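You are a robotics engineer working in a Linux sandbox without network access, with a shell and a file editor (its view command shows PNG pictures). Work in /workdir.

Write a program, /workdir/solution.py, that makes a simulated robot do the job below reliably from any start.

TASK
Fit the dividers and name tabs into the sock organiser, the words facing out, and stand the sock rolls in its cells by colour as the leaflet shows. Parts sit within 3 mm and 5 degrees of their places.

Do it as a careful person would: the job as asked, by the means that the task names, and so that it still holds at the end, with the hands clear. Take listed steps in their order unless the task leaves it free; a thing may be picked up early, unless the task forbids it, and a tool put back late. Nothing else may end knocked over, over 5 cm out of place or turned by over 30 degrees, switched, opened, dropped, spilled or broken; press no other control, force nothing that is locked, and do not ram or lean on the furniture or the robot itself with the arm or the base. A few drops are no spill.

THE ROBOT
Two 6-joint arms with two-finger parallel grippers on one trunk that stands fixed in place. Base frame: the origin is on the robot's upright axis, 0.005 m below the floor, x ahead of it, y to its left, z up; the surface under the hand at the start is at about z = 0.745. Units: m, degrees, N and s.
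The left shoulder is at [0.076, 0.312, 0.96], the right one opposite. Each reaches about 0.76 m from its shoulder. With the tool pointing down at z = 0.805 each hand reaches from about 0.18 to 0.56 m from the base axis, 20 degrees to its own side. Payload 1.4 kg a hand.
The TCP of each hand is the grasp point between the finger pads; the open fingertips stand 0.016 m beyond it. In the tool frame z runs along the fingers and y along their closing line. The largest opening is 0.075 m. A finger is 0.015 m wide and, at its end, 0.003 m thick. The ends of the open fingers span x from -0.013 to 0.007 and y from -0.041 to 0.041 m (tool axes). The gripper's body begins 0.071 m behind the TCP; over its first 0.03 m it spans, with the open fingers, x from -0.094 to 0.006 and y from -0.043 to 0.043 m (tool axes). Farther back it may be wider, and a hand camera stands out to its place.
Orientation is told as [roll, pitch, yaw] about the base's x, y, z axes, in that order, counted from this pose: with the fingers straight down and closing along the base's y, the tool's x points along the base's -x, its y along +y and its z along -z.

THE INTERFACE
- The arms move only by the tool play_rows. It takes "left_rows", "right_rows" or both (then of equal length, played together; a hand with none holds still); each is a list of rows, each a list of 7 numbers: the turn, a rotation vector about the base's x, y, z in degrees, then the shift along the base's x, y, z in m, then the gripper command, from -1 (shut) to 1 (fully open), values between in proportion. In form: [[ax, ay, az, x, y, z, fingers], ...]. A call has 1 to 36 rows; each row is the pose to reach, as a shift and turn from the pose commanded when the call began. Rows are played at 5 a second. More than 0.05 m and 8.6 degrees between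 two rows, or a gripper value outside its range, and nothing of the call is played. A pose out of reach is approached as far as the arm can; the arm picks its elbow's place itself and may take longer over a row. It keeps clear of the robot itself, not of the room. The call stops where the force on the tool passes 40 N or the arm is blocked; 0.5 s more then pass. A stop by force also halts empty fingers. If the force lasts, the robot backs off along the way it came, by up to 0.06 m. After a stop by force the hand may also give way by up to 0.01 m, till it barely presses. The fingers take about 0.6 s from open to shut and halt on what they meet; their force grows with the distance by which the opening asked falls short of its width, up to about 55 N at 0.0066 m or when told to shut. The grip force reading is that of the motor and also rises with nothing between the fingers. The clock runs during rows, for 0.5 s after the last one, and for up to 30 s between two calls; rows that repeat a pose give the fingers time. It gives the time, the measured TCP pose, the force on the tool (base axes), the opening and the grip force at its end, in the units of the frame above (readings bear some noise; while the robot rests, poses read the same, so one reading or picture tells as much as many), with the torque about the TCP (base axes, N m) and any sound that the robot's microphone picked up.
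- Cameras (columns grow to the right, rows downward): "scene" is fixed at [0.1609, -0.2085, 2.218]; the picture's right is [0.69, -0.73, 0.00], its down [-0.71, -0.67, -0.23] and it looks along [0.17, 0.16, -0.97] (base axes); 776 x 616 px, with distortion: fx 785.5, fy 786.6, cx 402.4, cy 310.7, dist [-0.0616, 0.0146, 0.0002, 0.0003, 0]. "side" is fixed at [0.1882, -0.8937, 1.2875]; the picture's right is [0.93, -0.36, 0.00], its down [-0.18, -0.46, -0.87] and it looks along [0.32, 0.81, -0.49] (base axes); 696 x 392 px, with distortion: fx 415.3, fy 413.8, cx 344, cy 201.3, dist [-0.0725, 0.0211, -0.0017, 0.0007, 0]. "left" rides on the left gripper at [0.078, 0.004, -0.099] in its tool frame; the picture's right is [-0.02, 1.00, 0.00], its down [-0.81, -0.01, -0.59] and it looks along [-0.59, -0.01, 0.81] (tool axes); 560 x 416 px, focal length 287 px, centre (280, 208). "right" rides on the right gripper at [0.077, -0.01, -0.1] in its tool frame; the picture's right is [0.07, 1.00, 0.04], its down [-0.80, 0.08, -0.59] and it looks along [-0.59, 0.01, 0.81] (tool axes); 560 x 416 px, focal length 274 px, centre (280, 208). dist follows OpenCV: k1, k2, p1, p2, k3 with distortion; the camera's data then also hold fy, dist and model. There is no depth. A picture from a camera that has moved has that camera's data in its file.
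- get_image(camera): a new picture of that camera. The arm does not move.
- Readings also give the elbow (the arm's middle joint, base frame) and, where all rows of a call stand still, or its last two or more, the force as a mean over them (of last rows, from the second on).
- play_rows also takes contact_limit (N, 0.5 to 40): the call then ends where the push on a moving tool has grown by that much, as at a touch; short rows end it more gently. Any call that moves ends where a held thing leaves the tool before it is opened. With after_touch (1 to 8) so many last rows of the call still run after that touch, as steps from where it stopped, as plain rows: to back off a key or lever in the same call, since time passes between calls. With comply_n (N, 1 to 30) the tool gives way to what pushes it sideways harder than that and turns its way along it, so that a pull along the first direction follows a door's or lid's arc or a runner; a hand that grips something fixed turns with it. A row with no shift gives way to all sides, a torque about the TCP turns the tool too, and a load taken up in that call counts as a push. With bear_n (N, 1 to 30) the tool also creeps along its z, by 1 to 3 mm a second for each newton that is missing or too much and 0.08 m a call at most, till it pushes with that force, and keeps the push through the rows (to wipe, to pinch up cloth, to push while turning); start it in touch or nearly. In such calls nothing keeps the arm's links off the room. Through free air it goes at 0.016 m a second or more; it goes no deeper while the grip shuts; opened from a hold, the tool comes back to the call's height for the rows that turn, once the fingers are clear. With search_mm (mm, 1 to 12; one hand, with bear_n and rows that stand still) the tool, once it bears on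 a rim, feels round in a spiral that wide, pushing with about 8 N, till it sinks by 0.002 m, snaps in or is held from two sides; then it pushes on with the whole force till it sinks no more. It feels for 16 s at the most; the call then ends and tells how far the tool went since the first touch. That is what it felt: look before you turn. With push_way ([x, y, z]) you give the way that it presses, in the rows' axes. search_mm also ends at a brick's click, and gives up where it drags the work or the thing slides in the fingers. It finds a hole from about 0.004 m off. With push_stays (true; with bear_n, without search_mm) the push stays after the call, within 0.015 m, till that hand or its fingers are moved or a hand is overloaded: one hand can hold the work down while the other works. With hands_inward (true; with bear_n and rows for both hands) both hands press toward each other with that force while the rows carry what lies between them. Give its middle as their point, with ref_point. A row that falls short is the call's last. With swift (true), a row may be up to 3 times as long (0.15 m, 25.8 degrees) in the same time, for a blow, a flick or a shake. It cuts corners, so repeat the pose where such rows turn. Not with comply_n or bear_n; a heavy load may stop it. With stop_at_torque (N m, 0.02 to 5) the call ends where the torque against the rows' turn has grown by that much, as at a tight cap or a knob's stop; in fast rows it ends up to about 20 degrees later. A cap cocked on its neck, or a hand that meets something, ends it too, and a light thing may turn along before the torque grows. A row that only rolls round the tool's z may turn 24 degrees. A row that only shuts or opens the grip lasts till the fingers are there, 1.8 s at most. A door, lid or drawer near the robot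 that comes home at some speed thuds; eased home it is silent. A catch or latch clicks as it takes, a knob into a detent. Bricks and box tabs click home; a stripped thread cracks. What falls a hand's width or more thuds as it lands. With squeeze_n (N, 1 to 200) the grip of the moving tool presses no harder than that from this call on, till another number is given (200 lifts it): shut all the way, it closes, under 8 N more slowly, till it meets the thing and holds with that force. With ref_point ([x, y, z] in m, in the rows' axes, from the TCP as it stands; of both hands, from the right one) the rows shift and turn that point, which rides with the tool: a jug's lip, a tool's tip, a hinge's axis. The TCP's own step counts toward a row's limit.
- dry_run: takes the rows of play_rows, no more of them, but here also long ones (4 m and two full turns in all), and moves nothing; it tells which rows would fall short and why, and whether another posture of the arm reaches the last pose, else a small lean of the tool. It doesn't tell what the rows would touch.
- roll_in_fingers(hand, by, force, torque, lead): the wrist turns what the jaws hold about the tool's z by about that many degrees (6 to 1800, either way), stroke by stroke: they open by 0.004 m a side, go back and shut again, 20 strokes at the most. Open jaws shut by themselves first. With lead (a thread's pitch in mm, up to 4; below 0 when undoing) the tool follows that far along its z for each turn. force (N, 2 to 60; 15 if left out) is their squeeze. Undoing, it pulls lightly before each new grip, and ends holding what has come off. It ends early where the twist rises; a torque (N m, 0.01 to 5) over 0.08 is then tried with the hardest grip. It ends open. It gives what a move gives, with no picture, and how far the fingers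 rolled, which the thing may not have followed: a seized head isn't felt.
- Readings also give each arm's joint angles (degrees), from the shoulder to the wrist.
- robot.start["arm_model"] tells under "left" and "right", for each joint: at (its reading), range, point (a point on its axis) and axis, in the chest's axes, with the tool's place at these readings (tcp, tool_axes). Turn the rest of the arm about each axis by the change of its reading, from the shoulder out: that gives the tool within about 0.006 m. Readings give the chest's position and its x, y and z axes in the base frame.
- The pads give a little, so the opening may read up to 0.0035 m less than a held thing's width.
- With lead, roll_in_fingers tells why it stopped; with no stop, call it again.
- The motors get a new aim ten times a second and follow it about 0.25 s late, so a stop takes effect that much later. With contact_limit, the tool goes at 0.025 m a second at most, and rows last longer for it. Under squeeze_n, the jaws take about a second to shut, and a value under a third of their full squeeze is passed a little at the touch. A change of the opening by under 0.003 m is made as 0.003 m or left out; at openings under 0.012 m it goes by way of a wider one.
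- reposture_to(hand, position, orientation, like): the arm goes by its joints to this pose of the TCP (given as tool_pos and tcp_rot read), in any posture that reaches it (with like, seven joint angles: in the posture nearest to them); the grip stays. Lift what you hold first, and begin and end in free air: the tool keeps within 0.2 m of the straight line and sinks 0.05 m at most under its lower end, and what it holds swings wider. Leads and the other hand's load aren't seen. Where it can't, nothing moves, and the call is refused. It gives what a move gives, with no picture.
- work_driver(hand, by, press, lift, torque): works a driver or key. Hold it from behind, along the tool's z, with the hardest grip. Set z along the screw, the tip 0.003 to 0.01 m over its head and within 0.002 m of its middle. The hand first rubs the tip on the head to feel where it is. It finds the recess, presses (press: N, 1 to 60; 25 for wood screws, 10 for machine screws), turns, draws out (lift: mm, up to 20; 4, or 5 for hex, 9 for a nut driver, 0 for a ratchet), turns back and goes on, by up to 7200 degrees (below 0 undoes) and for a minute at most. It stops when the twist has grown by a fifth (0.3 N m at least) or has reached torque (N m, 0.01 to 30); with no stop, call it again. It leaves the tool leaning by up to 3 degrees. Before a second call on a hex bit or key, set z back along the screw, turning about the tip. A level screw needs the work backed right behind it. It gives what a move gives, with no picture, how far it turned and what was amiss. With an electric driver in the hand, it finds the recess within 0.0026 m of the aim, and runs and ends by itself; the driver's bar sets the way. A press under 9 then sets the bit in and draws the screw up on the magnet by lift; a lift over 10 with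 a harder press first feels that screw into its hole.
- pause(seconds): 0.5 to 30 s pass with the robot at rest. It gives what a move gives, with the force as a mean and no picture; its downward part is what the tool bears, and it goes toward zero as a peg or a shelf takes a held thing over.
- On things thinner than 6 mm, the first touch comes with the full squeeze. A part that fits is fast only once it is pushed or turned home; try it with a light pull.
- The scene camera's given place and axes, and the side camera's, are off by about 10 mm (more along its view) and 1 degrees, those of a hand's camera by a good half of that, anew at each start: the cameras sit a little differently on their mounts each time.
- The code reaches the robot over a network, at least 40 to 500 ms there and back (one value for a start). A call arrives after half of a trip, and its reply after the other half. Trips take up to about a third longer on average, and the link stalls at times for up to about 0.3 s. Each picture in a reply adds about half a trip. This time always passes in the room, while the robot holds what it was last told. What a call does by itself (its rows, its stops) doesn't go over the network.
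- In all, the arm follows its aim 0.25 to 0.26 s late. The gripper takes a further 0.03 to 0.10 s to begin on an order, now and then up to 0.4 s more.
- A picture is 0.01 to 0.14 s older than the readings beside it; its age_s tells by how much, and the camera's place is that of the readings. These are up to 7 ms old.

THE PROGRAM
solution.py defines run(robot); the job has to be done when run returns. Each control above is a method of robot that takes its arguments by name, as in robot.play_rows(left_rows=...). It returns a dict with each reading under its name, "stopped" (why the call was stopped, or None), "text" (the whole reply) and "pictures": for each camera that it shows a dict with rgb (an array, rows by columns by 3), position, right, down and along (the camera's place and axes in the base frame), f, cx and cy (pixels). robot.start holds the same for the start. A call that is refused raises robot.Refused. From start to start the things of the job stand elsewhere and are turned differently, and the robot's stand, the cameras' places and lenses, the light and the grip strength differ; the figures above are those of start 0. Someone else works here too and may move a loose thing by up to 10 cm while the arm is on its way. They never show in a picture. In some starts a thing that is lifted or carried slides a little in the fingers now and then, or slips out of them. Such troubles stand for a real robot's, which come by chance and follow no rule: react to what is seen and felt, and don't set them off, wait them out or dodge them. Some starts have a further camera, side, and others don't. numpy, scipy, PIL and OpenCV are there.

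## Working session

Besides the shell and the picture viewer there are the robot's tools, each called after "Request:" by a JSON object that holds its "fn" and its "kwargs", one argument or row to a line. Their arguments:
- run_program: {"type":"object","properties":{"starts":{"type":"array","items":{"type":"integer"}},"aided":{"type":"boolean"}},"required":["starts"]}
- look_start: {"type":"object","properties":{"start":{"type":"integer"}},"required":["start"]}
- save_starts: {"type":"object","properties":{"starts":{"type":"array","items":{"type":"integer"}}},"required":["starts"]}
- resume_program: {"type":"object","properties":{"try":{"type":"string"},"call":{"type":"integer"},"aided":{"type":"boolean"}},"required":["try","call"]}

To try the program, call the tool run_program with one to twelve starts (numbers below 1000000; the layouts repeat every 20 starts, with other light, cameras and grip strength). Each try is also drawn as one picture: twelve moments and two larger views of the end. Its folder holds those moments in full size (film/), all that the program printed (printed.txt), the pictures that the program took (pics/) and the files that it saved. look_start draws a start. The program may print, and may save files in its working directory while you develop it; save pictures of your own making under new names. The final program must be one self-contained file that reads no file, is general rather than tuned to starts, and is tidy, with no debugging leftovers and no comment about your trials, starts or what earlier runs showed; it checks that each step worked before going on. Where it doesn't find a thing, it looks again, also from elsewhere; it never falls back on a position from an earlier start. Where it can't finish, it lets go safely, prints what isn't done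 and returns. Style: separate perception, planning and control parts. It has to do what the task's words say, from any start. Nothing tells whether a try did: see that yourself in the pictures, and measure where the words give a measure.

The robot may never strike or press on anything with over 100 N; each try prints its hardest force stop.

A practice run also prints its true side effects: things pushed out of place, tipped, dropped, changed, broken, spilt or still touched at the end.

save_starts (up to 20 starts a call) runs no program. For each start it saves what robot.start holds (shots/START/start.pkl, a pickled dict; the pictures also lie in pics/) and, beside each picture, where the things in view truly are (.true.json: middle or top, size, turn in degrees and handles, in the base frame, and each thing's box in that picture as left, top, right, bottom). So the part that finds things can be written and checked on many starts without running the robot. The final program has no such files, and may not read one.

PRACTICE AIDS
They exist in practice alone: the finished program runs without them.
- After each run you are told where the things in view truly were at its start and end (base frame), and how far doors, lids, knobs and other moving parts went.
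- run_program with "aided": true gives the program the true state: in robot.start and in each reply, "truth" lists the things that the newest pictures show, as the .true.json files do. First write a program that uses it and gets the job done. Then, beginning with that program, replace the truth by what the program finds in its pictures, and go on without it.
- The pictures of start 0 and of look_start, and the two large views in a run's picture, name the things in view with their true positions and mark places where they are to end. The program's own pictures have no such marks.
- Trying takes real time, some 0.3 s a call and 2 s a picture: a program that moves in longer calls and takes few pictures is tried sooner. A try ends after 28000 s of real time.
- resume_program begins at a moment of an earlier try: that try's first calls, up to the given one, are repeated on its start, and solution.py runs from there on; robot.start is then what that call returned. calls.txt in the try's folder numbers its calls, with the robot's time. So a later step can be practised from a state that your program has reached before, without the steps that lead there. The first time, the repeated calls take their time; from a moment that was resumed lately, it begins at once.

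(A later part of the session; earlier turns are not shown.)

```bash
cd /workdir && cat src/f_find.py src/g_calib.py
```

```text
PLAUSIBLE = 0.42
TRAY_COLOUR = (1, 0.86, 0.78)
TINTS = {"red sock roll": (356, 0.6), "pink sock roll": (335, 0.35), "yellow sock roll": (40, 0.63),
         "white sock roll": (0, 0.1), "teal sock roll": (194, 0.46), "blue sock roll": (231, 0.48),
         "orange name tab": (21, 0.66), "yellow name tab": (38, 0.63), "green name tab": (119, 0.4)}


def locate_fixed_camera(view, tray):
    """Finds the tray in a fixed camera's picture and sets that camera's pose in the tray's frame; gives the support."""
    usual = Thing("tray", TRAY, level(0.45, 0.02, 0.745, 0))
    grid = lattice(np.arange(-0.16, 0.16, 0.008), np.arange(-0.2, 0.2, 0.008), np.arange(-15, 16, 1.5) * DEG)
    places, results = usual.pose @ pose(grid * (1, 1, 0), rot(grid * Z)), []
    for place in search(usual, places, spread(3, 3, 8, 0.1, 0.1, 0.5), [Sighting(view, usual, [], 4)], (4, 2.5, 1.5), 8):
        view.pose = inv(place) @ view.told
        fit = refine({view: (view.pose, spread(25, 25, 25, 1, 1, 1))}, [(view, tray)], [], (4, 2.5, 1.5, 1), 2)
        results.append((fit.support()[0], view.pose))
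    support, view.pose = max(results, key=lambda result: result[0])
    return support


def find_organiser(organiser, views, scenery):
    """The pose in which some views show the organiser, if it has slid over the tray; else the one that it has."""
    likeness = Thing("organiser", ORGANISER, organiser.pose)
    fit = follow(likeness, views, [thing for thing in scenery if thing is not organiser], spread(45, 45, 0.05, 0.01, 0.01, 12), 20000)
    return likeness.pose if fit.support()[0] > PLAUSIBLE and fit.merit() > 15 else organiser.pose


def locate_hand_camera(view, covariance, landmarks, scenery):
    """Corrects a view's expected pose by the things whose places are known."""
    def fit_from(guess):
        view.pose = guess
        return refine({view: (expected, 4 * covariance)}, [(view, thing) for thing in landmarks], scenery, (4, 2.5, 1.5, 1), 4), view.pose

    expected, doubt = view.pose, np.sqrt(np.diag(covariance))
    sightings = [Sighting(view, thing, scenery, 6) for thing in landmarks]
    results = [fit_from(expected)]
    if results[0][0].support()[0] < 0.5 or (doubt[:3].max() / 0.2 + doubt[3:].max()) * view.focal[0] > 2.5:
        steps = np.random.default_rng(0).multivariate_normal(np.zeros(6), 3 * covariance, 5000)
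        results += map(fit_from, search(view, nudged(expected, steps), covariance / 9, sightings, (6, 4, 2.5, 1.5), 3))
    fit, view.pose = max(results, key=lambda result: result[0].support()[0])
    return fit


def follow(thing, views, scenery, doubt, count=1500):
    """Finds a thing near the pose in which it is expected."""
    def fit_from(guess):
        thing.pose = guess
        return refine({thing: (expected, doubt)}, [(view, thing) for view in views], scenery, (4, 2.5, 1.5)), thing.pose

    expected = thing.pose
    steps = np.random.default_rng(0).multivariate_normal(np.zeros(6), doubt, count)
    jitter = doubt / 9 * (1500 / count) ** 0.5
    guesses = search(thing, nudged(expected, steps), jitter, [Sighting(view, thing, scenery) for view in views], (5, 3, 1.5), 3)
    fit, thing.pose = max(map(fit_from, [expected, *guesses]), key=lambda result: result[0].merit())
    return fit


def texture(thing, views, scenery, marks):
    """How well (0 to 1) the views show like edges at the marks on a thing; unseen marks count as a toss-up."""
    sightings = [s for s in (Sighting(view, thing, scenery, 2, marks) for view in views) if len(s)]
    found = sum(len(s) * s.agreement(inv(s.view.pose) @ thing.pose, np.hypot(1.5, s.wobble)) for s in sightings)
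    return (found + 2) / (sum(map(len, sightings)) + 5)


def colours(thing, view, scenery, points):
    """The colours that a view shows at points on a thing, less those that are overexposed."""
    seen = Sighting(view, thing, scenery, 1, (points, np.ones_like(points)))
    rgb = view.sample(view.rgb, view.project(apply(thing.pose, seen.points))) if len(seen) else np.zeros((0, 3))
    return np.vstack([(99, 99, 99), rgb[rgb.max(axis=1) < 250]])


def tint(thing, views, scenery):
    """A thing's colour, judged against the tray's, as a complex number: its angle is the hue, its length the saturation."""
    tray, floor = Thing("tray", TRAY, pose()), lattice(np.arange(-145, 150, 15), np.arange(-405, 410, 15), [0]) * MM
    rgb = np.concatenate([colours(thing, view, scenery, thing.shape.skin(0.002)) / np.median(colours(tray, view, scenery, floor), axis=0)
                          for view in views])
    hue, saturation, _ = cv2.cvtColor((rgb[None] * TRAY_COLOUR).astype(np.float32), cv2.COLOR_RGB2HSV)[0].T
    vivid = (saturation * np.exp(1j * hue * DEG))[saturation >= np.median(saturation)]
    return complex(np.median(vivid.real), np.median(vivid.imag))


def off_colour(seen, part):
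    """How far a seen tint is from the one that a part should have."""
    hue, saturation = TINTS[str(part)]
    return abs(seen - saturation * np.exp(1j * hue * DEG))


def credence(thing, views, scenery, fit):
    """How sure (0 to 1) a fit is; PLAUSIBLE lies between what true parts and what clutter give."""
    share = fit.support()[0]
    if thing.shape is ROLL:
        return (share + texture(thing, views, scenery, SPIRAL)) / 2
    if thing.shape is TAB:
        return share - max(texture(thing, views, scenery, BLANK) - 0.3, 0) / 2
    return share


def track(thing, views, scenery, frame, doubts):
    """Follows a thing within ever wider doubts about a frame that is fixed to it; gives the credence.

    A wider doubt counts only where it explains the views clearly better.
    """
    expected, results, margin = thing.pose, [], 0.16 if thing.shape.WOBBLE else 0.08
    for rank, doubt in enumerate(doubts):
        thing.pose = expected
        fit = follow(thing, views, scenery, carried_over(doubt, inv(frame) @ expected), 500 * 5 ** rank)
        results.append((fit.merit() - margin * rank * fit.support()[1], credence(thing, views, scenery, fit), thing.pose))
        log("      track", rank, round(results[-1][0]), round(results[-1][1], 2), np.array([fit.support(v) for v in views]).ravel(), between(frame, thing.pose @ inv(expected) @ frame) / np.repeat([MM, DEG], 3))
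        _, trust, thing.pose = max(results, key=lambda result: result[0])
        if rank and trust > PLAUSIBLE + 0.08:
            break
    return trust


def is_gone(thing, views, scenery):
    """Whether the views show a thing's place well, but not the thing."""
    likeness, others = Thing(thing.kind, thing.shape, thing.pose), [other for other in scenery if other is not thing]
    fit = refine({likeness: (thing.pose, spread(1, 1, 1, 1, 1, 1))}, [(view, likeness) for view in views], others)
    return fit.expected() > 80 and credence(likeness, views, others, fit) < PLAUSIBLE - 0.04


def oddity(thing, scenery):
    """How much it speaks against a pose that the thing would lie inside other things, or on nothing."""
    def heights(local):
        points = apply(thing.pose, local)
        apart = [other.shape.distance(apply(inv(other.pose), points), 0.01) for other in scenery if other is not thing]
        return np.min(apart + [points[:, 2] - TABLE], axis=0)

    inside = heights(thing.shape.core) < -0.5 * MM - thing.shape.WOBBLE
    return 3 * inside.mean() + max(heights(thing.shape.skin(0.004)).min() - 3 * MM, 0) / 0.03


def lying_turns(shape, thorough):
    """The rotations in which a shape usually lies on a flat top, or all in which it can, as far as its outline tells them apart."""
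    upright, flat = np.eye(3)[None], rot(X * np.pi / 2)
    if shape is TAB:
        return spun(rot([0 * X, X * np.pi / 2, Y * np.pi / 2]), 10, 180)
    if shape is ROLL:
        return np.concatenate([upright, spun(flat, 10, 180)]) if thorough else upright
    return np.concatenate([spun(upright, 1.5, 180), spun(flat, 2)]) if thorough else rot(np.arange(-15, 16)[:, None] * DEG * Z)


def leads(shape, turns, charts, spots, radius, organiser, count):
    """Poses near some spots in which the charts may show a shape, the likeliest first."""
    tile, heights = 0.04, [1, 5, 9, 13, 17] if shape is TAB else [shape.corners[:, 2].max() / MM - 1]
    centres = lattice(np.arange(-0.2, 0.3, tile) + tile / 2, np.arange(-0.6, 0.59, tile) + tile / 2, [0])
    poses, scores = [], []
    for centre in centres[cKDTree(spots[:, :2]).query(centres[:, :2])[0] < radius]:
        floors = [0, 8, 30, 52] if covers(organiser, centre, tile / 2) else [0]
        grid = lattice(*[np.arange(-tile / 2, tile / 2, 2 * MM)] * 2, np.unique(np.add.outer(floors, heights)) * MM)
        table = sum(chart.sweep(shape, turns, centre + grid, colourful=shape is TAB) for chart in charts)
        best = np.argsort(-table.max(axis=0))[:200]
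        poses.append(pose(centre + grid[best], turns[table.argmax(axis=0)[best]]))
        scores.append(table.max(axis=0)[best])
    poses, scores = np.concatenate(poses), np.concatenate(scores)
    for _ in range(count):
        lead = poses[scores.argmax()]
        log("   lead", round(float(scores.max()) - 0.353 * len(charts), 2), (lead[:3, 3] / MM).round())
        scores[shape.distance(apply(inv(lead), poses[:, :3, 3]), 0.03) < 6 * MM + 0.25 * np.ptp(shape.corners[:, 1])] = 0
        yield lead


def pin_down(shape, lead, views, scenery):
    """Fits a shape, or the other divider's, to a lead in close views, whichever way it lies; gives the thing and its credence."""
    results = []

    def attempt(shape, guess, doubt, count):
        thing = Thing("", shape, guess)
        fit = (follow(thing, views, scenery, doubt, count) if count else
               refine({thing: (guess, doubt)}, [(view, thing) for view in views], scenery, (6, 3, 1.5)))
        trust = credence(thing, views, scenery, fit) - oddity(thing, scenery)
        results.append(((trust - Fit.CLUTTER) * fit.expected(), thing, trust))

    def best():
        return max(results, key=lambda result: result[0])[1:]

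    if shape is TAB:
        turns, places = spun(turn_onto(directions(200), Z), 12), lead[:3, 3] + lattice(*[np.arange(-9, 10, 2) * MM] * 3)
        table = sum(Chart(view, []).sweep(shape, turns, places) for view in views)
        for row in np.argsort(-table.max(axis=1))[:20]:
            attempt(TAB, pose(places[table[row].argmax()], turns[row]), spread(4, 4, 4, 15, 15, 15), 0)
        for flipped in best()[0].pose @ pose(rotation=rot(np.eye(3) * np.pi)):
            attempt(TAB, flipped, spread(1, 1, 2, 5, 2, 2), 300)
        return best()
    attempt(shape, lead, spread(3, 3, 3, 2, 2, 2) if shape is ROLL else spread(20, 3, 3, 4, 1, 1.5), 3000)
    if best()[1] < PLAUSIBLE + 0.05:
        nearer = shifted(lead, 0.02 * unit(views[-1].pose[:3, 3] - lead[:3, 3]))
        attempt(shape, nearer, spread(12, 12, 20, 35, 35, 35) if shape is ROLL else spread(20, 15, 15, 70, 7, 7), 30000)
    if shape is not ROLL:
        for _, board, _ in list(results):
            for kind, flip in itertools.product((SHORT_DIVIDER, LONG_DIVIDER), (0, np.pi)):
                attempt(kind, board.pose @ pose(rotation=rot(flip * X)), spread(35, 0.7, 0.7, 2, 0.3, 0.3), 600)
    return best()


class Calibration:
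    """Learns from located pictures where an arm's tool and camera truly are, in the tray's frame.

    Its unknowns: the pose of the arm's foot, the camera's seat, and each joint's zero, sag, play and ripple.
    """

    FOOT, SEAT, ZERO, SAG, PLAY, SINE, COSINE = (slice(6 * k, 6 * k + 6) for k in range(7))
    MASSES = (0.0, 1.5, 1.0, 0.5, 0.4, 0.7)
    USUAL = np.r_[0, 0, 0, 0, -0.9, np.zeros(14), 0.045, 0, 0.62, 0.8, 0, -0.1, np.zeros(17)] * DEG
    DOUBT = np.r_[np.array([16, 14, 14]) * MM, np.array([0.2, 0.35, 1.2]) * DEG,
                  np.array([4, 4, 9]) * MM, np.array([0.4, 0.4, 0.4]) * DEG,
                  np.array([0.1, 0.35, 0.4, 2.4, 1.3, 2.6]) * DEG, np.array([0.01, 0.02, 0.02, 0.2, 0.2, 0.01]) * DEG,
                  np.array([0.04, 0.02, 0.02, 0.02, 0.02, 0.04]) * DEG, np.tile([0.02, 0.09, 0.04, 0.1, 0.03, 0.04], 2) * DEG]
    SCATTER = spread(0.45, 0.45, 0.35, 0.06, 0.06, 0.07)

    def __init__(self, kinematics, base, seat):
        self.kinematics, self.first_foot, self.first_seat = kinematics, base @ pose(kinematics.foot), seat
        self.values, self.covariance = self.USUAL.copy(), np.diag(self.DOUBT ** 2)
        self.pictures = []

    def _base(self, values):
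        return nudged(self.first_foot, values[..., self.FOOT]) @ pose(-self.kinematics.foot)

    @property
    def base(self):
        """The frame in which the arm's readings hold."""
        return self._base(self.values)

    @property
    def seat(self):
        """The camera's pose in the tool's frame."""
        return nudged(self.first_seat, self.values[self.SEAT])

    @property
    def doubt(self):
        """About how far off the hand's place may still be."""
        return np.sqrt(np.diag(self.camera(np.radians([0, 30, 10, -50, 0, 0]), np.zeros(6))[1])[:3].max())

    def _loads(self, q):
        frames = self.kinematics.frames(q)
        middles = [(a[..., :3, 3] + b[..., :3, 3]) / 2 for a, b in zip(frames, frames[1:])]
        middles[5] = frames[5][..., :3, 3] - 0.08 * frames[5][..., :3, 2]
        loads = []
        for j, axis in enumerate(Kinematics.AXES):
            lever = sum(m * (c - frames[j][..., :3, 3]) for m, c in zip(self.MASSES[j:], middles[j:]))
            loads.append((np.cross(lever, -9.81 * Z) * (frames[j][..., :3, :3] @ axis)).sum(axis=-1))
        return np.stack(loads, axis=-1)

    def _errors(self, values, q, play=0.0):
        return (values[..., self.ZERO] + values[..., self.SAG] * self._loads(q) + values[..., self.PLAY] * play
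                + values[..., self.SINE] * np.sin(2 * q) + values[..., self.COSINE] * np.cos(2 * q))

    def _tool(self, values, q, play):
        return self._base(values) @ self.kinematics.forward(q + self._errors(values, q, play))

    def _cameras(self, q, play):
        """The camera's poses at readings q, and their change with each unknown."""
        values = (self.values + np.vstack([0 * self.DOUBT, np.diag(self.DOUBT) * 0.01]))[:, None]
        cameras = self._tool(values, q, play) @ nudged(self.first_seat, values[..., self.SEAT])
        return cameras[0], np.moveaxis(between(cameras[0], cameras[1:]), 0, -1) / (self.DOUBT * 0.01)

    def tool(self, q, play=0.0):
        return self._tool(self.values, q, play)

    def frames(self, q):
        return [self.base @ frame for frame in self.kinematics.frames(q + self._errors(self.values, q))]

    def camera(self, q, play):
        """The camera's expected pose and its covariance."""
        (camera,), (change,) = self._cameras(q[None], play)
        return camera, change @ self.covariance @ change.T + self.SCATTER

    def worth(self, q):
        """How much a picture from each of these postures would teach."""
        changes = self._cameras(q, 0.0)[1]
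        return np.linalg.slogdet(changes @ self.covariance @ np.swapaxes(changes, 1, 2) + self.SCATTER)[1]

    def joints(self, tools):
        """The readings at which the tool truly has these poses, and the room left to the arm's limits."""
        true, reached = self.kinematics.inverse(inv(self.base) @ tools)
        q = true - self._errors(self.values, true - self.values[self.ZERO])
        return q, np.where(reached, self.kinematics.room(q), -1.0)

    def learn_picture(self, q, play, camera, covariance):
        self.pictures.append((q, play, camera, np.linalg.inv(covariance + self.SCATTER)))
        self._solve()

    def _solve(self):
        q, play, seen, weights = map(np.array, zip(*self.pictures))
        for turn in range(3):
            normal = np.diag(self.DOUBT ** -2.0)
            slope = normal @ (self.USUAL - self.values)
            cameras, changes = self._cameras(q, play)
            misses = between(cameras, seen)
            trust = 1 / (1 + min(turn, 1) * np.einsum("ni,nij,nj->n", misses, weights, misses) / 25)
            weighted = np.swapaxes(changes, 1, 2) @ weights * trust[:, None, None]
            normal += (weighted @ changes).sum(axis=0)
            slope += np.einsum("nij,nj->i", weighted, misses)
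            self.covariance = np.linalg.inv(normal)
            self.values = self.values + self.covariance @ slope
```

```bash
cd /workdir && cat src/h_space.py src/i_plan.py
```

```text
# =============================================================================
# Planning: free space, routes and places to look from
# =============================================================================

class Ground:
    """For every height, how far each spot is sideways from the things that stand higher."""

    CELL = 1.5 * MM
    CORNER, CELLS = np.array([-0.3, -0.66]), np.array([480, 880])

    def __init__(self, things):
        self.heights = np.full(self.CELLS, TABLE, np.float32)
        for thing in things:
            for piece, planes in zip(thing.shape.pieces, thing.shape.planes):
                self._raise(apply(thing.pose, piece), planes @ inv(thing.pose))

    def _raise(self, corners, planes):
        low, high = self.cell(corners.min(axis=0)), self.cell(corners.max(axis=0))
        window = tuple(slice(a, b + 1) for a, b in zip(low, high))
        spots = np.moveaxis(np.mgrid[window], 0, -1) * self.CELL + self.CORNER
        slack = 0.5 * self.CELL * np.hypot(planes[:, 0], planes[:, 1])
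        upward = planes[:, 2] >= 0
        at = (slack - spots @ planes[:, :2].T - planes[:, 3]) / (planes[:, 2] + np.where(upward, 1e-6, -1e-6))
        top, bottom = at[..., upward].min(axis=-1), at[..., ~upward].max(axis=-1)
        self.heights[window] = np.maximum(self.heights[window], np.where(top >= bottom, top, TABLE))

    def cell(self, points):
        index = np.clip(np.rint((points[..., :2] - self.CORNER) / self.CELL), 0, self.CELLS - 1).astype(int)
        return index[..., 0], index[..., 1]

    def height(self, points):
        return self.heights[self.cell(points)]

    def _layers(self):
        levels = np.rint(self.heights / MM)
        steps = np.unique(levels)
        layers = [cv2.convertScaleAbs(cv2.distanceTransform((levels < step).astype(np.uint8), cv2.DIST_L2, 5), alpha=4)
                  for step in steps]
        return steps * MM, np.array(layers + [np.full_like(layers[0], 255)])

    def clearance(self, points, headroom):
        """Each point's sideways distance from whatever comes within the headroom below it."""
        steps, layers = self._layers
        return layers[(np.searchsorted(steps, points[..., 2] - headroom), *self.cell(points))] * (self.CELL / 4)

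    def open_to(self, eyes, target):
        """Which of the eyes have a free line of sight to a point."""
        along = target + unit(eyes - target)[..., None, :] * np.arange(3, 150, 2)[:, None] * MM
        return np.all(self.height(along) < along[..., 2], axis=-1)


@functools.cache
def finger_points():
    """Points on both shut fingers, close together near their ends, and the way that each goes as they open."""
    fine, coarse = FINGERS[1].skin(0.004), FINGERS[1].skin(0.009)
    one = np.concatenate([fine[fine[:, 2] > -0.02], coarse[coarse[:, 2] <= -0.02]])
    return np.concatenate([one, one * (1, -1, 1)]), np.repeat([Y / 2, -Y / 2], len(one), axis=0)


def body_points(seat):
    """Points on the palm and the camera, in the tool's axes."""
    return np.concatenate([PALM.skin(0.018), apply(seat, LENS.skin(0.01)), np.linspace((0, 0, -0.12), seat[:3, 3], 8)])


def arm_balls(frames):
    """Centres of balls of 55 mm radius that together cover an arm and its hand."""
    at = [frame[..., :3, 3] for frame in frames]
    forearm, motor = (frames[2] @ (0.06, 0, 0.06, 1))[..., :3], (frames[3] @ (0.07, 0, -0.074, 1))[..., :3]
    links = [np.linspace(a, b, n, axis=-2) for a, b, n in ((at[1], at[2], 6), (forearm, at[3], 5), (at[4], motor, 2))]
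    hand = np.array([(-50, 0, -150), (55, 0, -110), (-70, 25, -75), (-70, -25, -75), (-10, 25, -35), (-10, -25, -35)]) * MM
    return np.concatenate(links + [carried(frames[6], hand)], axis=-2)


def to_shelf(points):
    """How far points in the base frame are from the shelf that carries the arms."""
    low, high = SHELF.bounds[0]
    return np.maximum(low - points, points - high).max(axis=-1)


class Space:
    """The room that one arm has among the things, the robot's shelf and the other arm.

    The leaflet and other things stand beyond the tray, so the tool passes FRONT only straight toward a part.
    Parts may be unfound or moved, so hands cruise above the height of the tallest.
    """

    LEAST_ROOM = 2.5 * DEG
    FRONT = 0.2

    def __init__(self, calibration, ground, others=np.zeros((0, 3))):
        self.calibration, self.ground, self.others = calibration, ground, cKDTree(others)
        self.cruise = 0.078 + 2.5 * calibration.doubt

    def finger_clearance(self, tools, opening, headroom=1.5 * MM):
        shut, outward = finger_points()
        return self.ground.clearance(carried(tools, shut + np.multiply.outer(opening, outward)), headroom).min(axis=-1)

    def body_clearance(self, tools, headroom=1.5 * MM):
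        """The palm's and the camera's least distance from anything, less an allowance for their rough shapes."""
        points = carried(tools, body_points(self.calibration.seat))
        by_base = apply(inv(self.calibration.base), points)
        to_stem = np.hypot(*np.moveaxis(by_base[..., :2] - self.calibration.kinematics.foot[:2], -1, 0)) - 0.06
        to_front = np.maximum(tools[..., 0, 3:], self.FRONT + 0.02) + 0.05 - points[..., 0]
        around = [self.ground.clearance(points, headroom + 5 * MM), to_shelf(by_base) - 6 * MM, to_stem - 6 * MM, to_front]
        return np.min(around, axis=(0, -1)) - 4 * MM

    def arm_clearance(self, q, load=np.zeros((0, 3))):
        """The least distance of this arm, and of its load's points, from the other arm."""
        frames = self.calibration.frames(q)
        balls = np.concatenate([arm_balls(frames), carried(frames[6], load[::8])], axis=-2)
        return self.others.query(balls)[0].min(axis=-1) - 0.115

    def clearance(self, q, opening, load=np.zeros((0, 3)), headroom=10 * MM):
        tools = self.calibration.tool(q)
        of_load = self.ground.clearance(carried(tools, load), headroom).min(axis=-1, initial=1.0)
        return np.min([self.finger_clearance(tools, opening, headroom), self.body_clearance(tools, headroom), of_load,
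                       self.arm_clearance(q, load), self.FRONT + 0.035 - tools[..., 0, 3]], axis=0)

    def gate(self, tool):
        """The pose from which a tool goes straight out to one beyond the front, or None if there is no need."""
        if tool[0, 3] < self.FRONT + 0.01:
            return None
        inward = (apply(self.calibration.base, self.calibration.kinematics.foot) - tool[:3, 3]) * (1, 1, 0)
        return shifted(tool, inward / inward[0] * (self.FRONT - tool[0, 3]) + 0.015 * Z)

    def lowest(self, tools, load=np.zeros((0, 3))):
        """The height of the lowest point of an open hand and of its load."""
        shut, outward = finger_points()
        points = np.concatenate([(shut + WIDEST * outward)[::9], body_points(self.calibration.seat)[::3], load[::3]])
        return carried(tools, points)[..., 2].min(axis=-1)

    def is_easy(self, q):
        """Which postures keep well away from the joints' limits and from the robot's trunk."""
        kinematics = self.calibration.kinematics
        outward = q[:, 0] * np.sign(kinematics.foot[1])
        over_shelf = np.all(to_shelf(arm_balls(kinematics.frames(q))[:, 6:13]) > 0.04, axis=1)
        return (kinematics.room(q) > self.LEAST_ROOM) & (q[:, 1] > -25 * DEG) & (outward > -78 * DEG) & over_shelf

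    def _toll(self, a, b, ends, opening, load):
        """What it costs that the straight way between two postures is tight or low; less is asked near the route's ends."""
        q = np.linspace(a, b, int(np.abs(b - a).max() / DEG / 1.5) + 2)
        tools = self.calibration.tool(q)
        distances, angles = gap(ends[:, None], tools)
        aside = np.linalg.norm(tools[:, :2, 3] - ends[:, None, :2, 3], axis=-1) + 0.05 * angles
        wanted = np.minimum((self.lowest(ends, load)[:, None] + aside - 0.01).min(axis=0), self.cruise)
        share = np.clip((distances + 0.1 * angles).min(axis=0) / 0.05, 0, 1)
        q, margin = q[share > 0.25], share[share > 0.25] * 0.016
        safety = (self.clearance(q, opening, load, margin[:, None]) / margin).min() if len(q) else 1
        return 6 * max(1 - safety, 0) + 100 * max((wanted - self.lowest(tools, load)).max(), 0) if safety > 0.3 else np.inf

    def _waypoints(self, start, goal, rng):
        lifts = lattice([0, 0.03, 0.07], [0], [0.015, 0.045, 0.09])
        lifted, room = self.calibration.joints(shifted(self.calibration.tool(np.array([start, goal]))[:, None], lifts))
        raises = np.radians([(0, -up, fold, (up - fold) / 2, 0, 0) for up, fold in ((4, 0), (8, 0), (4, -10), (14, 2), (25, 10))])
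        raised = np.linspace(start, goal, 3)[:, None] + raises
        aloft = [q * (1, 0, 0, 0, 0, 1) + np.radians([0, 5, -15, -20, 0, 0]) for q in (start, goal)]
        q = np.concatenate([lifted[room > 0], *raised, aloft, np.linspace(start, goal, 30) + rng.normal(size=(30, 6)) * 15 * DEG])
        return q[self.is_easy(q)]

    def route(self, start, goal, opening, load, rng):
        """Joint vectors that lead freely to the goal, or None. Links between waypoints are checked only as they are needed."""
        if self.arm_clearance(goal, load) < 0:
            return None
        ends, between_them = self.calibration.tool(np.array([start, goal])), self._waypoints(start, goal, rng)
        nodes = np.vstack([start, goal, between_them[self.clearance(between_them, opening, load) > 2 * MM]])
        costs = np.abs(nodes[:, None] - nodes).max(axis=-1) + 0.15
        checked, best = set(), (np.inf, None)
        while len(checked) < (150 if best[1] is None else 25):
            totals, previous = dijkstra(costs, indices=1, return_predecessors=True)
            if totals[0] >= best[0] - 0.1:
                break
            path = [0]
            while path[-1] != 1:
                path.append(previous[path[-1]])
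            for a, b in zip(path, path[1:]):
                if frozenset((a, b)) not in checked:
                    checked.add(frozenset((a, b)))
                    costs[[a, b], [b, a]] += self._toll(nodes[a], nodes[b], ends, opening, load)
            best = min(best, (costs[path[:-1], path[1:]].sum(), nodes[path[1:]]), key=lambda option: option[0])
        return best[1]

    def viewpoints(self, target, distances, rng, count=3000):
        """Postures, and their cameras' poses, that show a point in the free part of the picture."""
        rise, around = np.arcsin(rng.uniform(0.45, 1, count)), rng.uniform(0, 2 * np.pi, count)
        turns = (rot(around[:, None] * Z) @ rot(-(np.pi / 2 + rise)[:, None] * Y)
                 @ rot(rng.uniform(0, 2 * np.pi, (count, 1)) * Z))
        cameras = pose(target - turns[:, :, 2] * rng.uniform(*distances, (count, 1)), turns @ rot(-rng.uniform(14, 22, (count, 1)) * DEG * X))
        tools = cameras @ inv(self.calibration.seat)
        q, room = self.calibration.joints(tools)
        usable = (room > 2 * self.LEAST_ROOM) & self.is_easy(q) & (abs(q[:, 4]) < 55 * DEG)
        usable &= (self.lowest(tools) > self.cruise) & self.ground.open_to(cameras[:, :3, 3], target)
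        return q[usable], cameras[usable]

    def first_clear(self, q, opening, margin):
        """The first of the postures that keeps this far from everything."""
        for first in range(0, len(q), 40):
            batch = q[first:first + 40]
            clear = self.clearance(batch, opening, headroom=margin) > margin
            if clear.any():
                return batch[clear.argmax()]
        return None


# =============================================================================
# Planning: grips, and moves that bring a part to its place
# =============================================================================

def pinches(shape, closing, angles, spots, ahead=6):
    """Tool poses, widths and weaknesses of grips that close along one axis of a part, with some spots ahead of the TCP."""
    forward = -Z if closing[2] == 0 else Y
    turns = np.c_[np.cross(closing, forward), closing, forward] @ rot(np.multiply.outer(angles, Y) * DEG)
    grips = (pose(spots[:, None] * MM, turns) @ pose(-ahead * MM * Z)).reshape(-1, 4, 4)
    width, skin, holds = np.ptp(shape.corners @ closing), shape.skin(0.002), []
    for side in (-1, 1):
        flat = carried(inv(grips), skin[skin @ closing * side > width / 2 - 0.3 * MM])[..., ::2] / MM
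        touched = np.all((flat > (-8, -12)) & (flat < (5.5, 14.5)), axis=-1, keepdims=True)
        count = touched.sum(axis=1, keepdims=True) + 1e-9
        scatter = ((flat - (flat * touched).sum(axis=1, keepdims=True) / count) ** 2 * touched / count).sum(axis=(1, 2))
        holds.append(np.sqrt(scatter) + 1e-3)
    hold = np.min(holds, axis=0)
    weakness = (4 / hold) ** 2 + (np.linalg.norm(grips[:, :3, 3], axis=1) / 0.06) ** 2
    return grips[hold > 2.4], np.full(len(grips), width)[hold > 2.4], weakness[hold > 2.4]


class Handling:
    """How one kind of part may be held and set down.

    twins: the turns that leave it looking the same; rests: the rotations in which it lies still on a flat top;
    lift: how far it has to rise to be free; releases: the heights and leans from which it may be let go, with their costs;
    makeshifts: further ones, for when it doesn't sit in the fingers as planned.
    """

    def __init__(self, families, twins, rests, lift, releases, makeshifts, squeeze):
        self.grips, self.widths, self.weakness = map(np.concatenate, zip(*families))
        self.twins, self.rests, self.lift, self.squeeze = pose(rotation=twins), rests, lift, squeeze
        self.releases, self.makeshifts = releases, makeshifts


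@functools.cache
def handling(shape):
    def falls(*heights):
        return [(height * MM, 0.0, height / 2.5 if shape is ROLL else (height / 8) ** 2) for height in heights]

    upright = np.eye(3)[None]
    if shape is ROLL:
        angles = np.r_[-90:-69:10, -65:-29:5, -20:41:10]
        return Handling([pinches(ROLL, Y, angles, lattice([0], [0], [25, 22, 18, 8]))], spun(rot([0 * X, np.pi * X]), 10),
                        np.concatenate([upright, spun(rot(X * np.pi / 2), 45, 180)]), 0.072, falls(0, 3), falls(6, 9, 13, 18), 20)
    if shape is TAB:
        angles = np.r_[-180:-60:15, -60:-30:5, -30:30:15, 30:60:5, 60:180:15]
        families = [pinches(TAB, s * X, angles, lattice([0], [-4, -2, -0.7, 0.7, 2, 4], [2, 5, 7, 9]), 16) for s in (-1, 1)]
        families += [pinches(TAB, s * Y, np.arange(0, 360, 10), lattice([-9, 0, 9], [0], [6])) for s in (-1, 1)]
        return Handling(families, upright, spun(rot([X * np.pi / 2, -X * np.pi / 2]), 45), 0.045, falls(0, 3, 6, 9), falls(11, 13), 25)
    families = [pinches(shape, Y, np.arange(-60, 41, 10), lattice(np.arange(-80, 81, 10), [0], [8, 14]))]
    leaning = [(0.028, lean * DEG, 3 + abs(lean) / 2) for lean in (-7, -4, 4, 7)]
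    return Handling(families, spun(upright, 180), upright[:0], 0.052, falls(0) + leaning, falls(5, 10, 15), 200)


@dataclass
class Stance:
    """Where a tool takes or leaves a part, how wide its fingers are there, and the free pose above."""
    cost: float
    tool: np.ndarray
    opening: float
    hover: np.ndarray


@dataclass
class Move:
    arm: object
    grip: np.ndarray
    width: float
    take: Stance
    leave: Stance
    place: np.ndarray


def stances(space, ways, grips, widths, place, releases=((0.0, 0.0, 0.0),), twins=None):
    """The best stance for each grip of a part at a place, as one stance of arrays; impossible ones cost infinitely."""
    heights, leans, fees = np.transpose(releases)[:, :, None, None, None]
    tools = shifted(place @ pose(rotation=rot(X * leans)), heights * Z) @ (ways.twins if twins is None else twins)[:, None] @ grips
    closing = tools[..., :3, 1]
    hovers = shifted(tools, unit(Z - closing[..., 2:] * closing) * (ways.lift - heights))
    costs = fees[..., 0] + 0.5 * (1 + tools[..., 2, 2]) + 3 * closing[..., 2] ** 2
    openings = np.broadcast_to(widths, costs.shape).copy()
    fit = (tools[..., 2, 2] < -0.3) & (abs(closing[..., 2]) < 0.72)

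    def demand(leeway, least, ample):
        costs[fit] += (ample / np.maximum(leeway, least)) ** 2
        fit[fit] = leeway > least

    if fit.any():
        q, room = space.calibration.joints(np.array([tools[fit], hovers[fit]]))
        smooth = (np.abs(q[0] - q[1]).max(axis=1) < 40 * DEG) & space.is_easy(q[0])
        demand(np.where(smooth, room.min(axis=0), -1), Space.LEAST_ROOM, 4 * DEG)
    demand(space.body_clearance(tools[fit]), MM, 2 * MM)
    demand(space.body_clearance(shifted(hovers[fit], 6 * MM * Z)), 3 * MM, 2 * MM)
    demand(space.finger_clearance(tools[fit], openings[fit]), MM, 1.5 * MM)
    choices = np.minimum(openings[fit] + 2 * MM * np.array([[10], [7], [4.5], [3]]), WIDEST)
    lane = np.array([tools[fit], 0.7 * tools[fit] + 0.3 * hovers[fit]])
    slack = np.array([np.minimum(space.finger_clearance(lane, wide).min(axis=0), (wide - openings[fit]) / 2) for wide in choices])
    openings[fit] = choices[slack.argmax(axis=0), np.arange(slack.shape[1])]
    demand(slack.max(axis=0), MM, 3 * MM)
    costs = np.where(fit, costs, np.inf).reshape(-1, len(grips))
    best = costs.argmin(axis=0), np.arange(len(grips))
    return Stance(*(values.reshape(costs.shape + values.shape[3:])[best] for values in (costs, tools, openings, hovers)))


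def one_of(many, index):
    return Stance(many.cost[index], many.tool[index], many.opening[index], many.hover[index])


def spare_places(shape, ground, count=6):
    """Free poses in which a part can wait: on the tray's posts or in its racks, and on some well spread, roomy spots."""
    places, skin = {TAB: perches(), ROLL: []}.get(shape, racks()), shape.skin(0.006)
    bare = Ground([Thing("tray", TRAY, pose())])
    places = [place for place in places if np.all(ground.height(apply(place, skin * 1.2)) == bare.height(apply(place, skin * 1.2)))]
    spots = lattice(np.arange(-0.13, 0.131, 0.005), np.arange(-0.39, 0.391, 0.005), [0.0])
    room, apart = ground.clearance(spots, -MM) - np.linalg.norm(shape.corners[:, :2], axis=1).max(), np.full(len(spots), 0.2)
    for _ in range(count):
        best = np.argmax(np.minimum(room, 0.028) * apart * (1 - abs(spots[:, 1]) - spots[:, 0]))
        apart = np.minimum(apart, np.linalg.norm(spots - spots[best], axis=1))
        for turn in handling(shape).rests:
            place = pose(spots[best] - (shape.corners @ turn[2]).min() * Z, turn)
            if ground.clearance(apply(place, skin), -MM).min() > 6 * MM:
                places.append(place)
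    return places


def alike(a, b):
    """How much (0 to 1) two poses of a tool resemble each other."""
    distance, angle = gap(a, b)
    return 1 / (1 + (distance / 0.015) ** 2 + (angle / 0.3) ** 2)


class Planner:
    """Finds the next move that brings a part toward its place, by way of spare places if one grip won't do."""

    PER_MOVE = 3.0

    def __init__(self, part, spaces):
        self.part, self.spaces, self.ways = part, spaces, handling(part.shape)
        self.ground, self.shunned = next(iter(spaces.values())).ground, []
        self.weakness = np.array([self.ways.weakness + self._fouls(space) for space in spaces.values()])
        self.takes = self._stances(part.pose)
        self.effort = (self._costs(self.takes) + self.weakness).min()

    def _fouls(self, space):
        points = carried(self.ways.grips, body_points(space.calibration.seat))
        gaps = self.part.shape.distance(points.reshape(-1, 3), 0.02).reshape(points.shape[:2])
        return np.where(gaps.min(axis=1) > 0.01, 0, np.inf)

    def _stances(self, place, *releases):
        of_arms = [stances(space, self.ways, self.ways.grips, self.ways.widths, place, *releases) for space in self.spaces.values()]
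        for many, tool in itertools.product(of_arms, self.shunned):
            many.cost += 1.5 * alike(tool, many.tool)
        return of_arms

    @staticmethod
    def _costs(of_arms):
        return np.array([many.cost for many in of_arms])

    def shun(self, moves):
        """Makes the grips and places dearer that are like those of some moves which failed."""
        for move in moves:
            self.shunned.append(move.leave.tool)
            self.weakness[list(self.spaces).index(move.arm)] += alike(move.grip, self.ways.grips)

    def _best_move(self, places, leaves, onward):
        totals = (self._costs(self.takes) + self.weakness + np.array([self._costs(many) for many in leaves])
                  + np.reshape(onward, (-1, 1, 1)))
        place, arm, grip = np.unravel_index(totals.argmin(), totals.shape)
        return totals.min(), Move(list(self.spaces)[arm], self.ways.grips[grip], self.ways.widths[grip],
                                  one_of(self.takes[arm], grip), one_of(leaves[place][arm], grip), places[place])

    def move_aside(self):
        places = spare_places(self.part.shape, self.ground)
        places = [place for place in places if gap(place, self.part.pose)[0] > 0.04]
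        if not places:
            return None
        cost, move = self._best_move(places, [self._stances(place) for place in places], np.zeros(len(places)))
        return move if np.isfinite(cost) else None

    def move_to(self, goal):
        places, leaves = [goal], [self._stances(goal, self.ways.releases)]
        cost, move = self._best_move(places, leaves, [0])
        floor = self.effort + (self._costs(leaves[0]) + self.weakness).min()
        if cost > floor + self.PER_MOVE:
            for place in spare_places(self.part.shape, self.ground):
                places.append(place)
                leaves.append(self._stances(place, self.ways.releases[:None if place[2, 2] > 0.9 else 1]))
            costs = np.array([self._costs(many) for many in leaves])
            onward = np.r_[0, np.full(len(places) - 1, np.inf)]
            for _ in range(2):
                in_hand = (costs + onward[:, None, None]).min(axis=0) + self.weakness + self.PER_MOVE
                onward = np.minimum(onward, (costs + in_hand).min(axis=(1, 2)))
            cost, move = self._best_move(places, leaves, onward)
        log("plan", self.part, round(cost, 2), "floor", round(floor, 2), move.arm, (self.part.pose[:3, 3] / MM).round(), (move.place[:3, 3] / MM).round(), "costs", np.array([move.take.cost, move.leave.cost]), "open", np.array([move.take.opening, move.leave.opening]) / MM, "tilt", np.arccos(-np.array([move.take.tool[2, 2], move.leave.tool[2, 2]]).clip(-1, 1)) // DEG, "drop", round((move.leave.tool @ inv(move.grip) - move.place)[2, 3] / MM))
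        return move if np.isfinite(cost) else None
```

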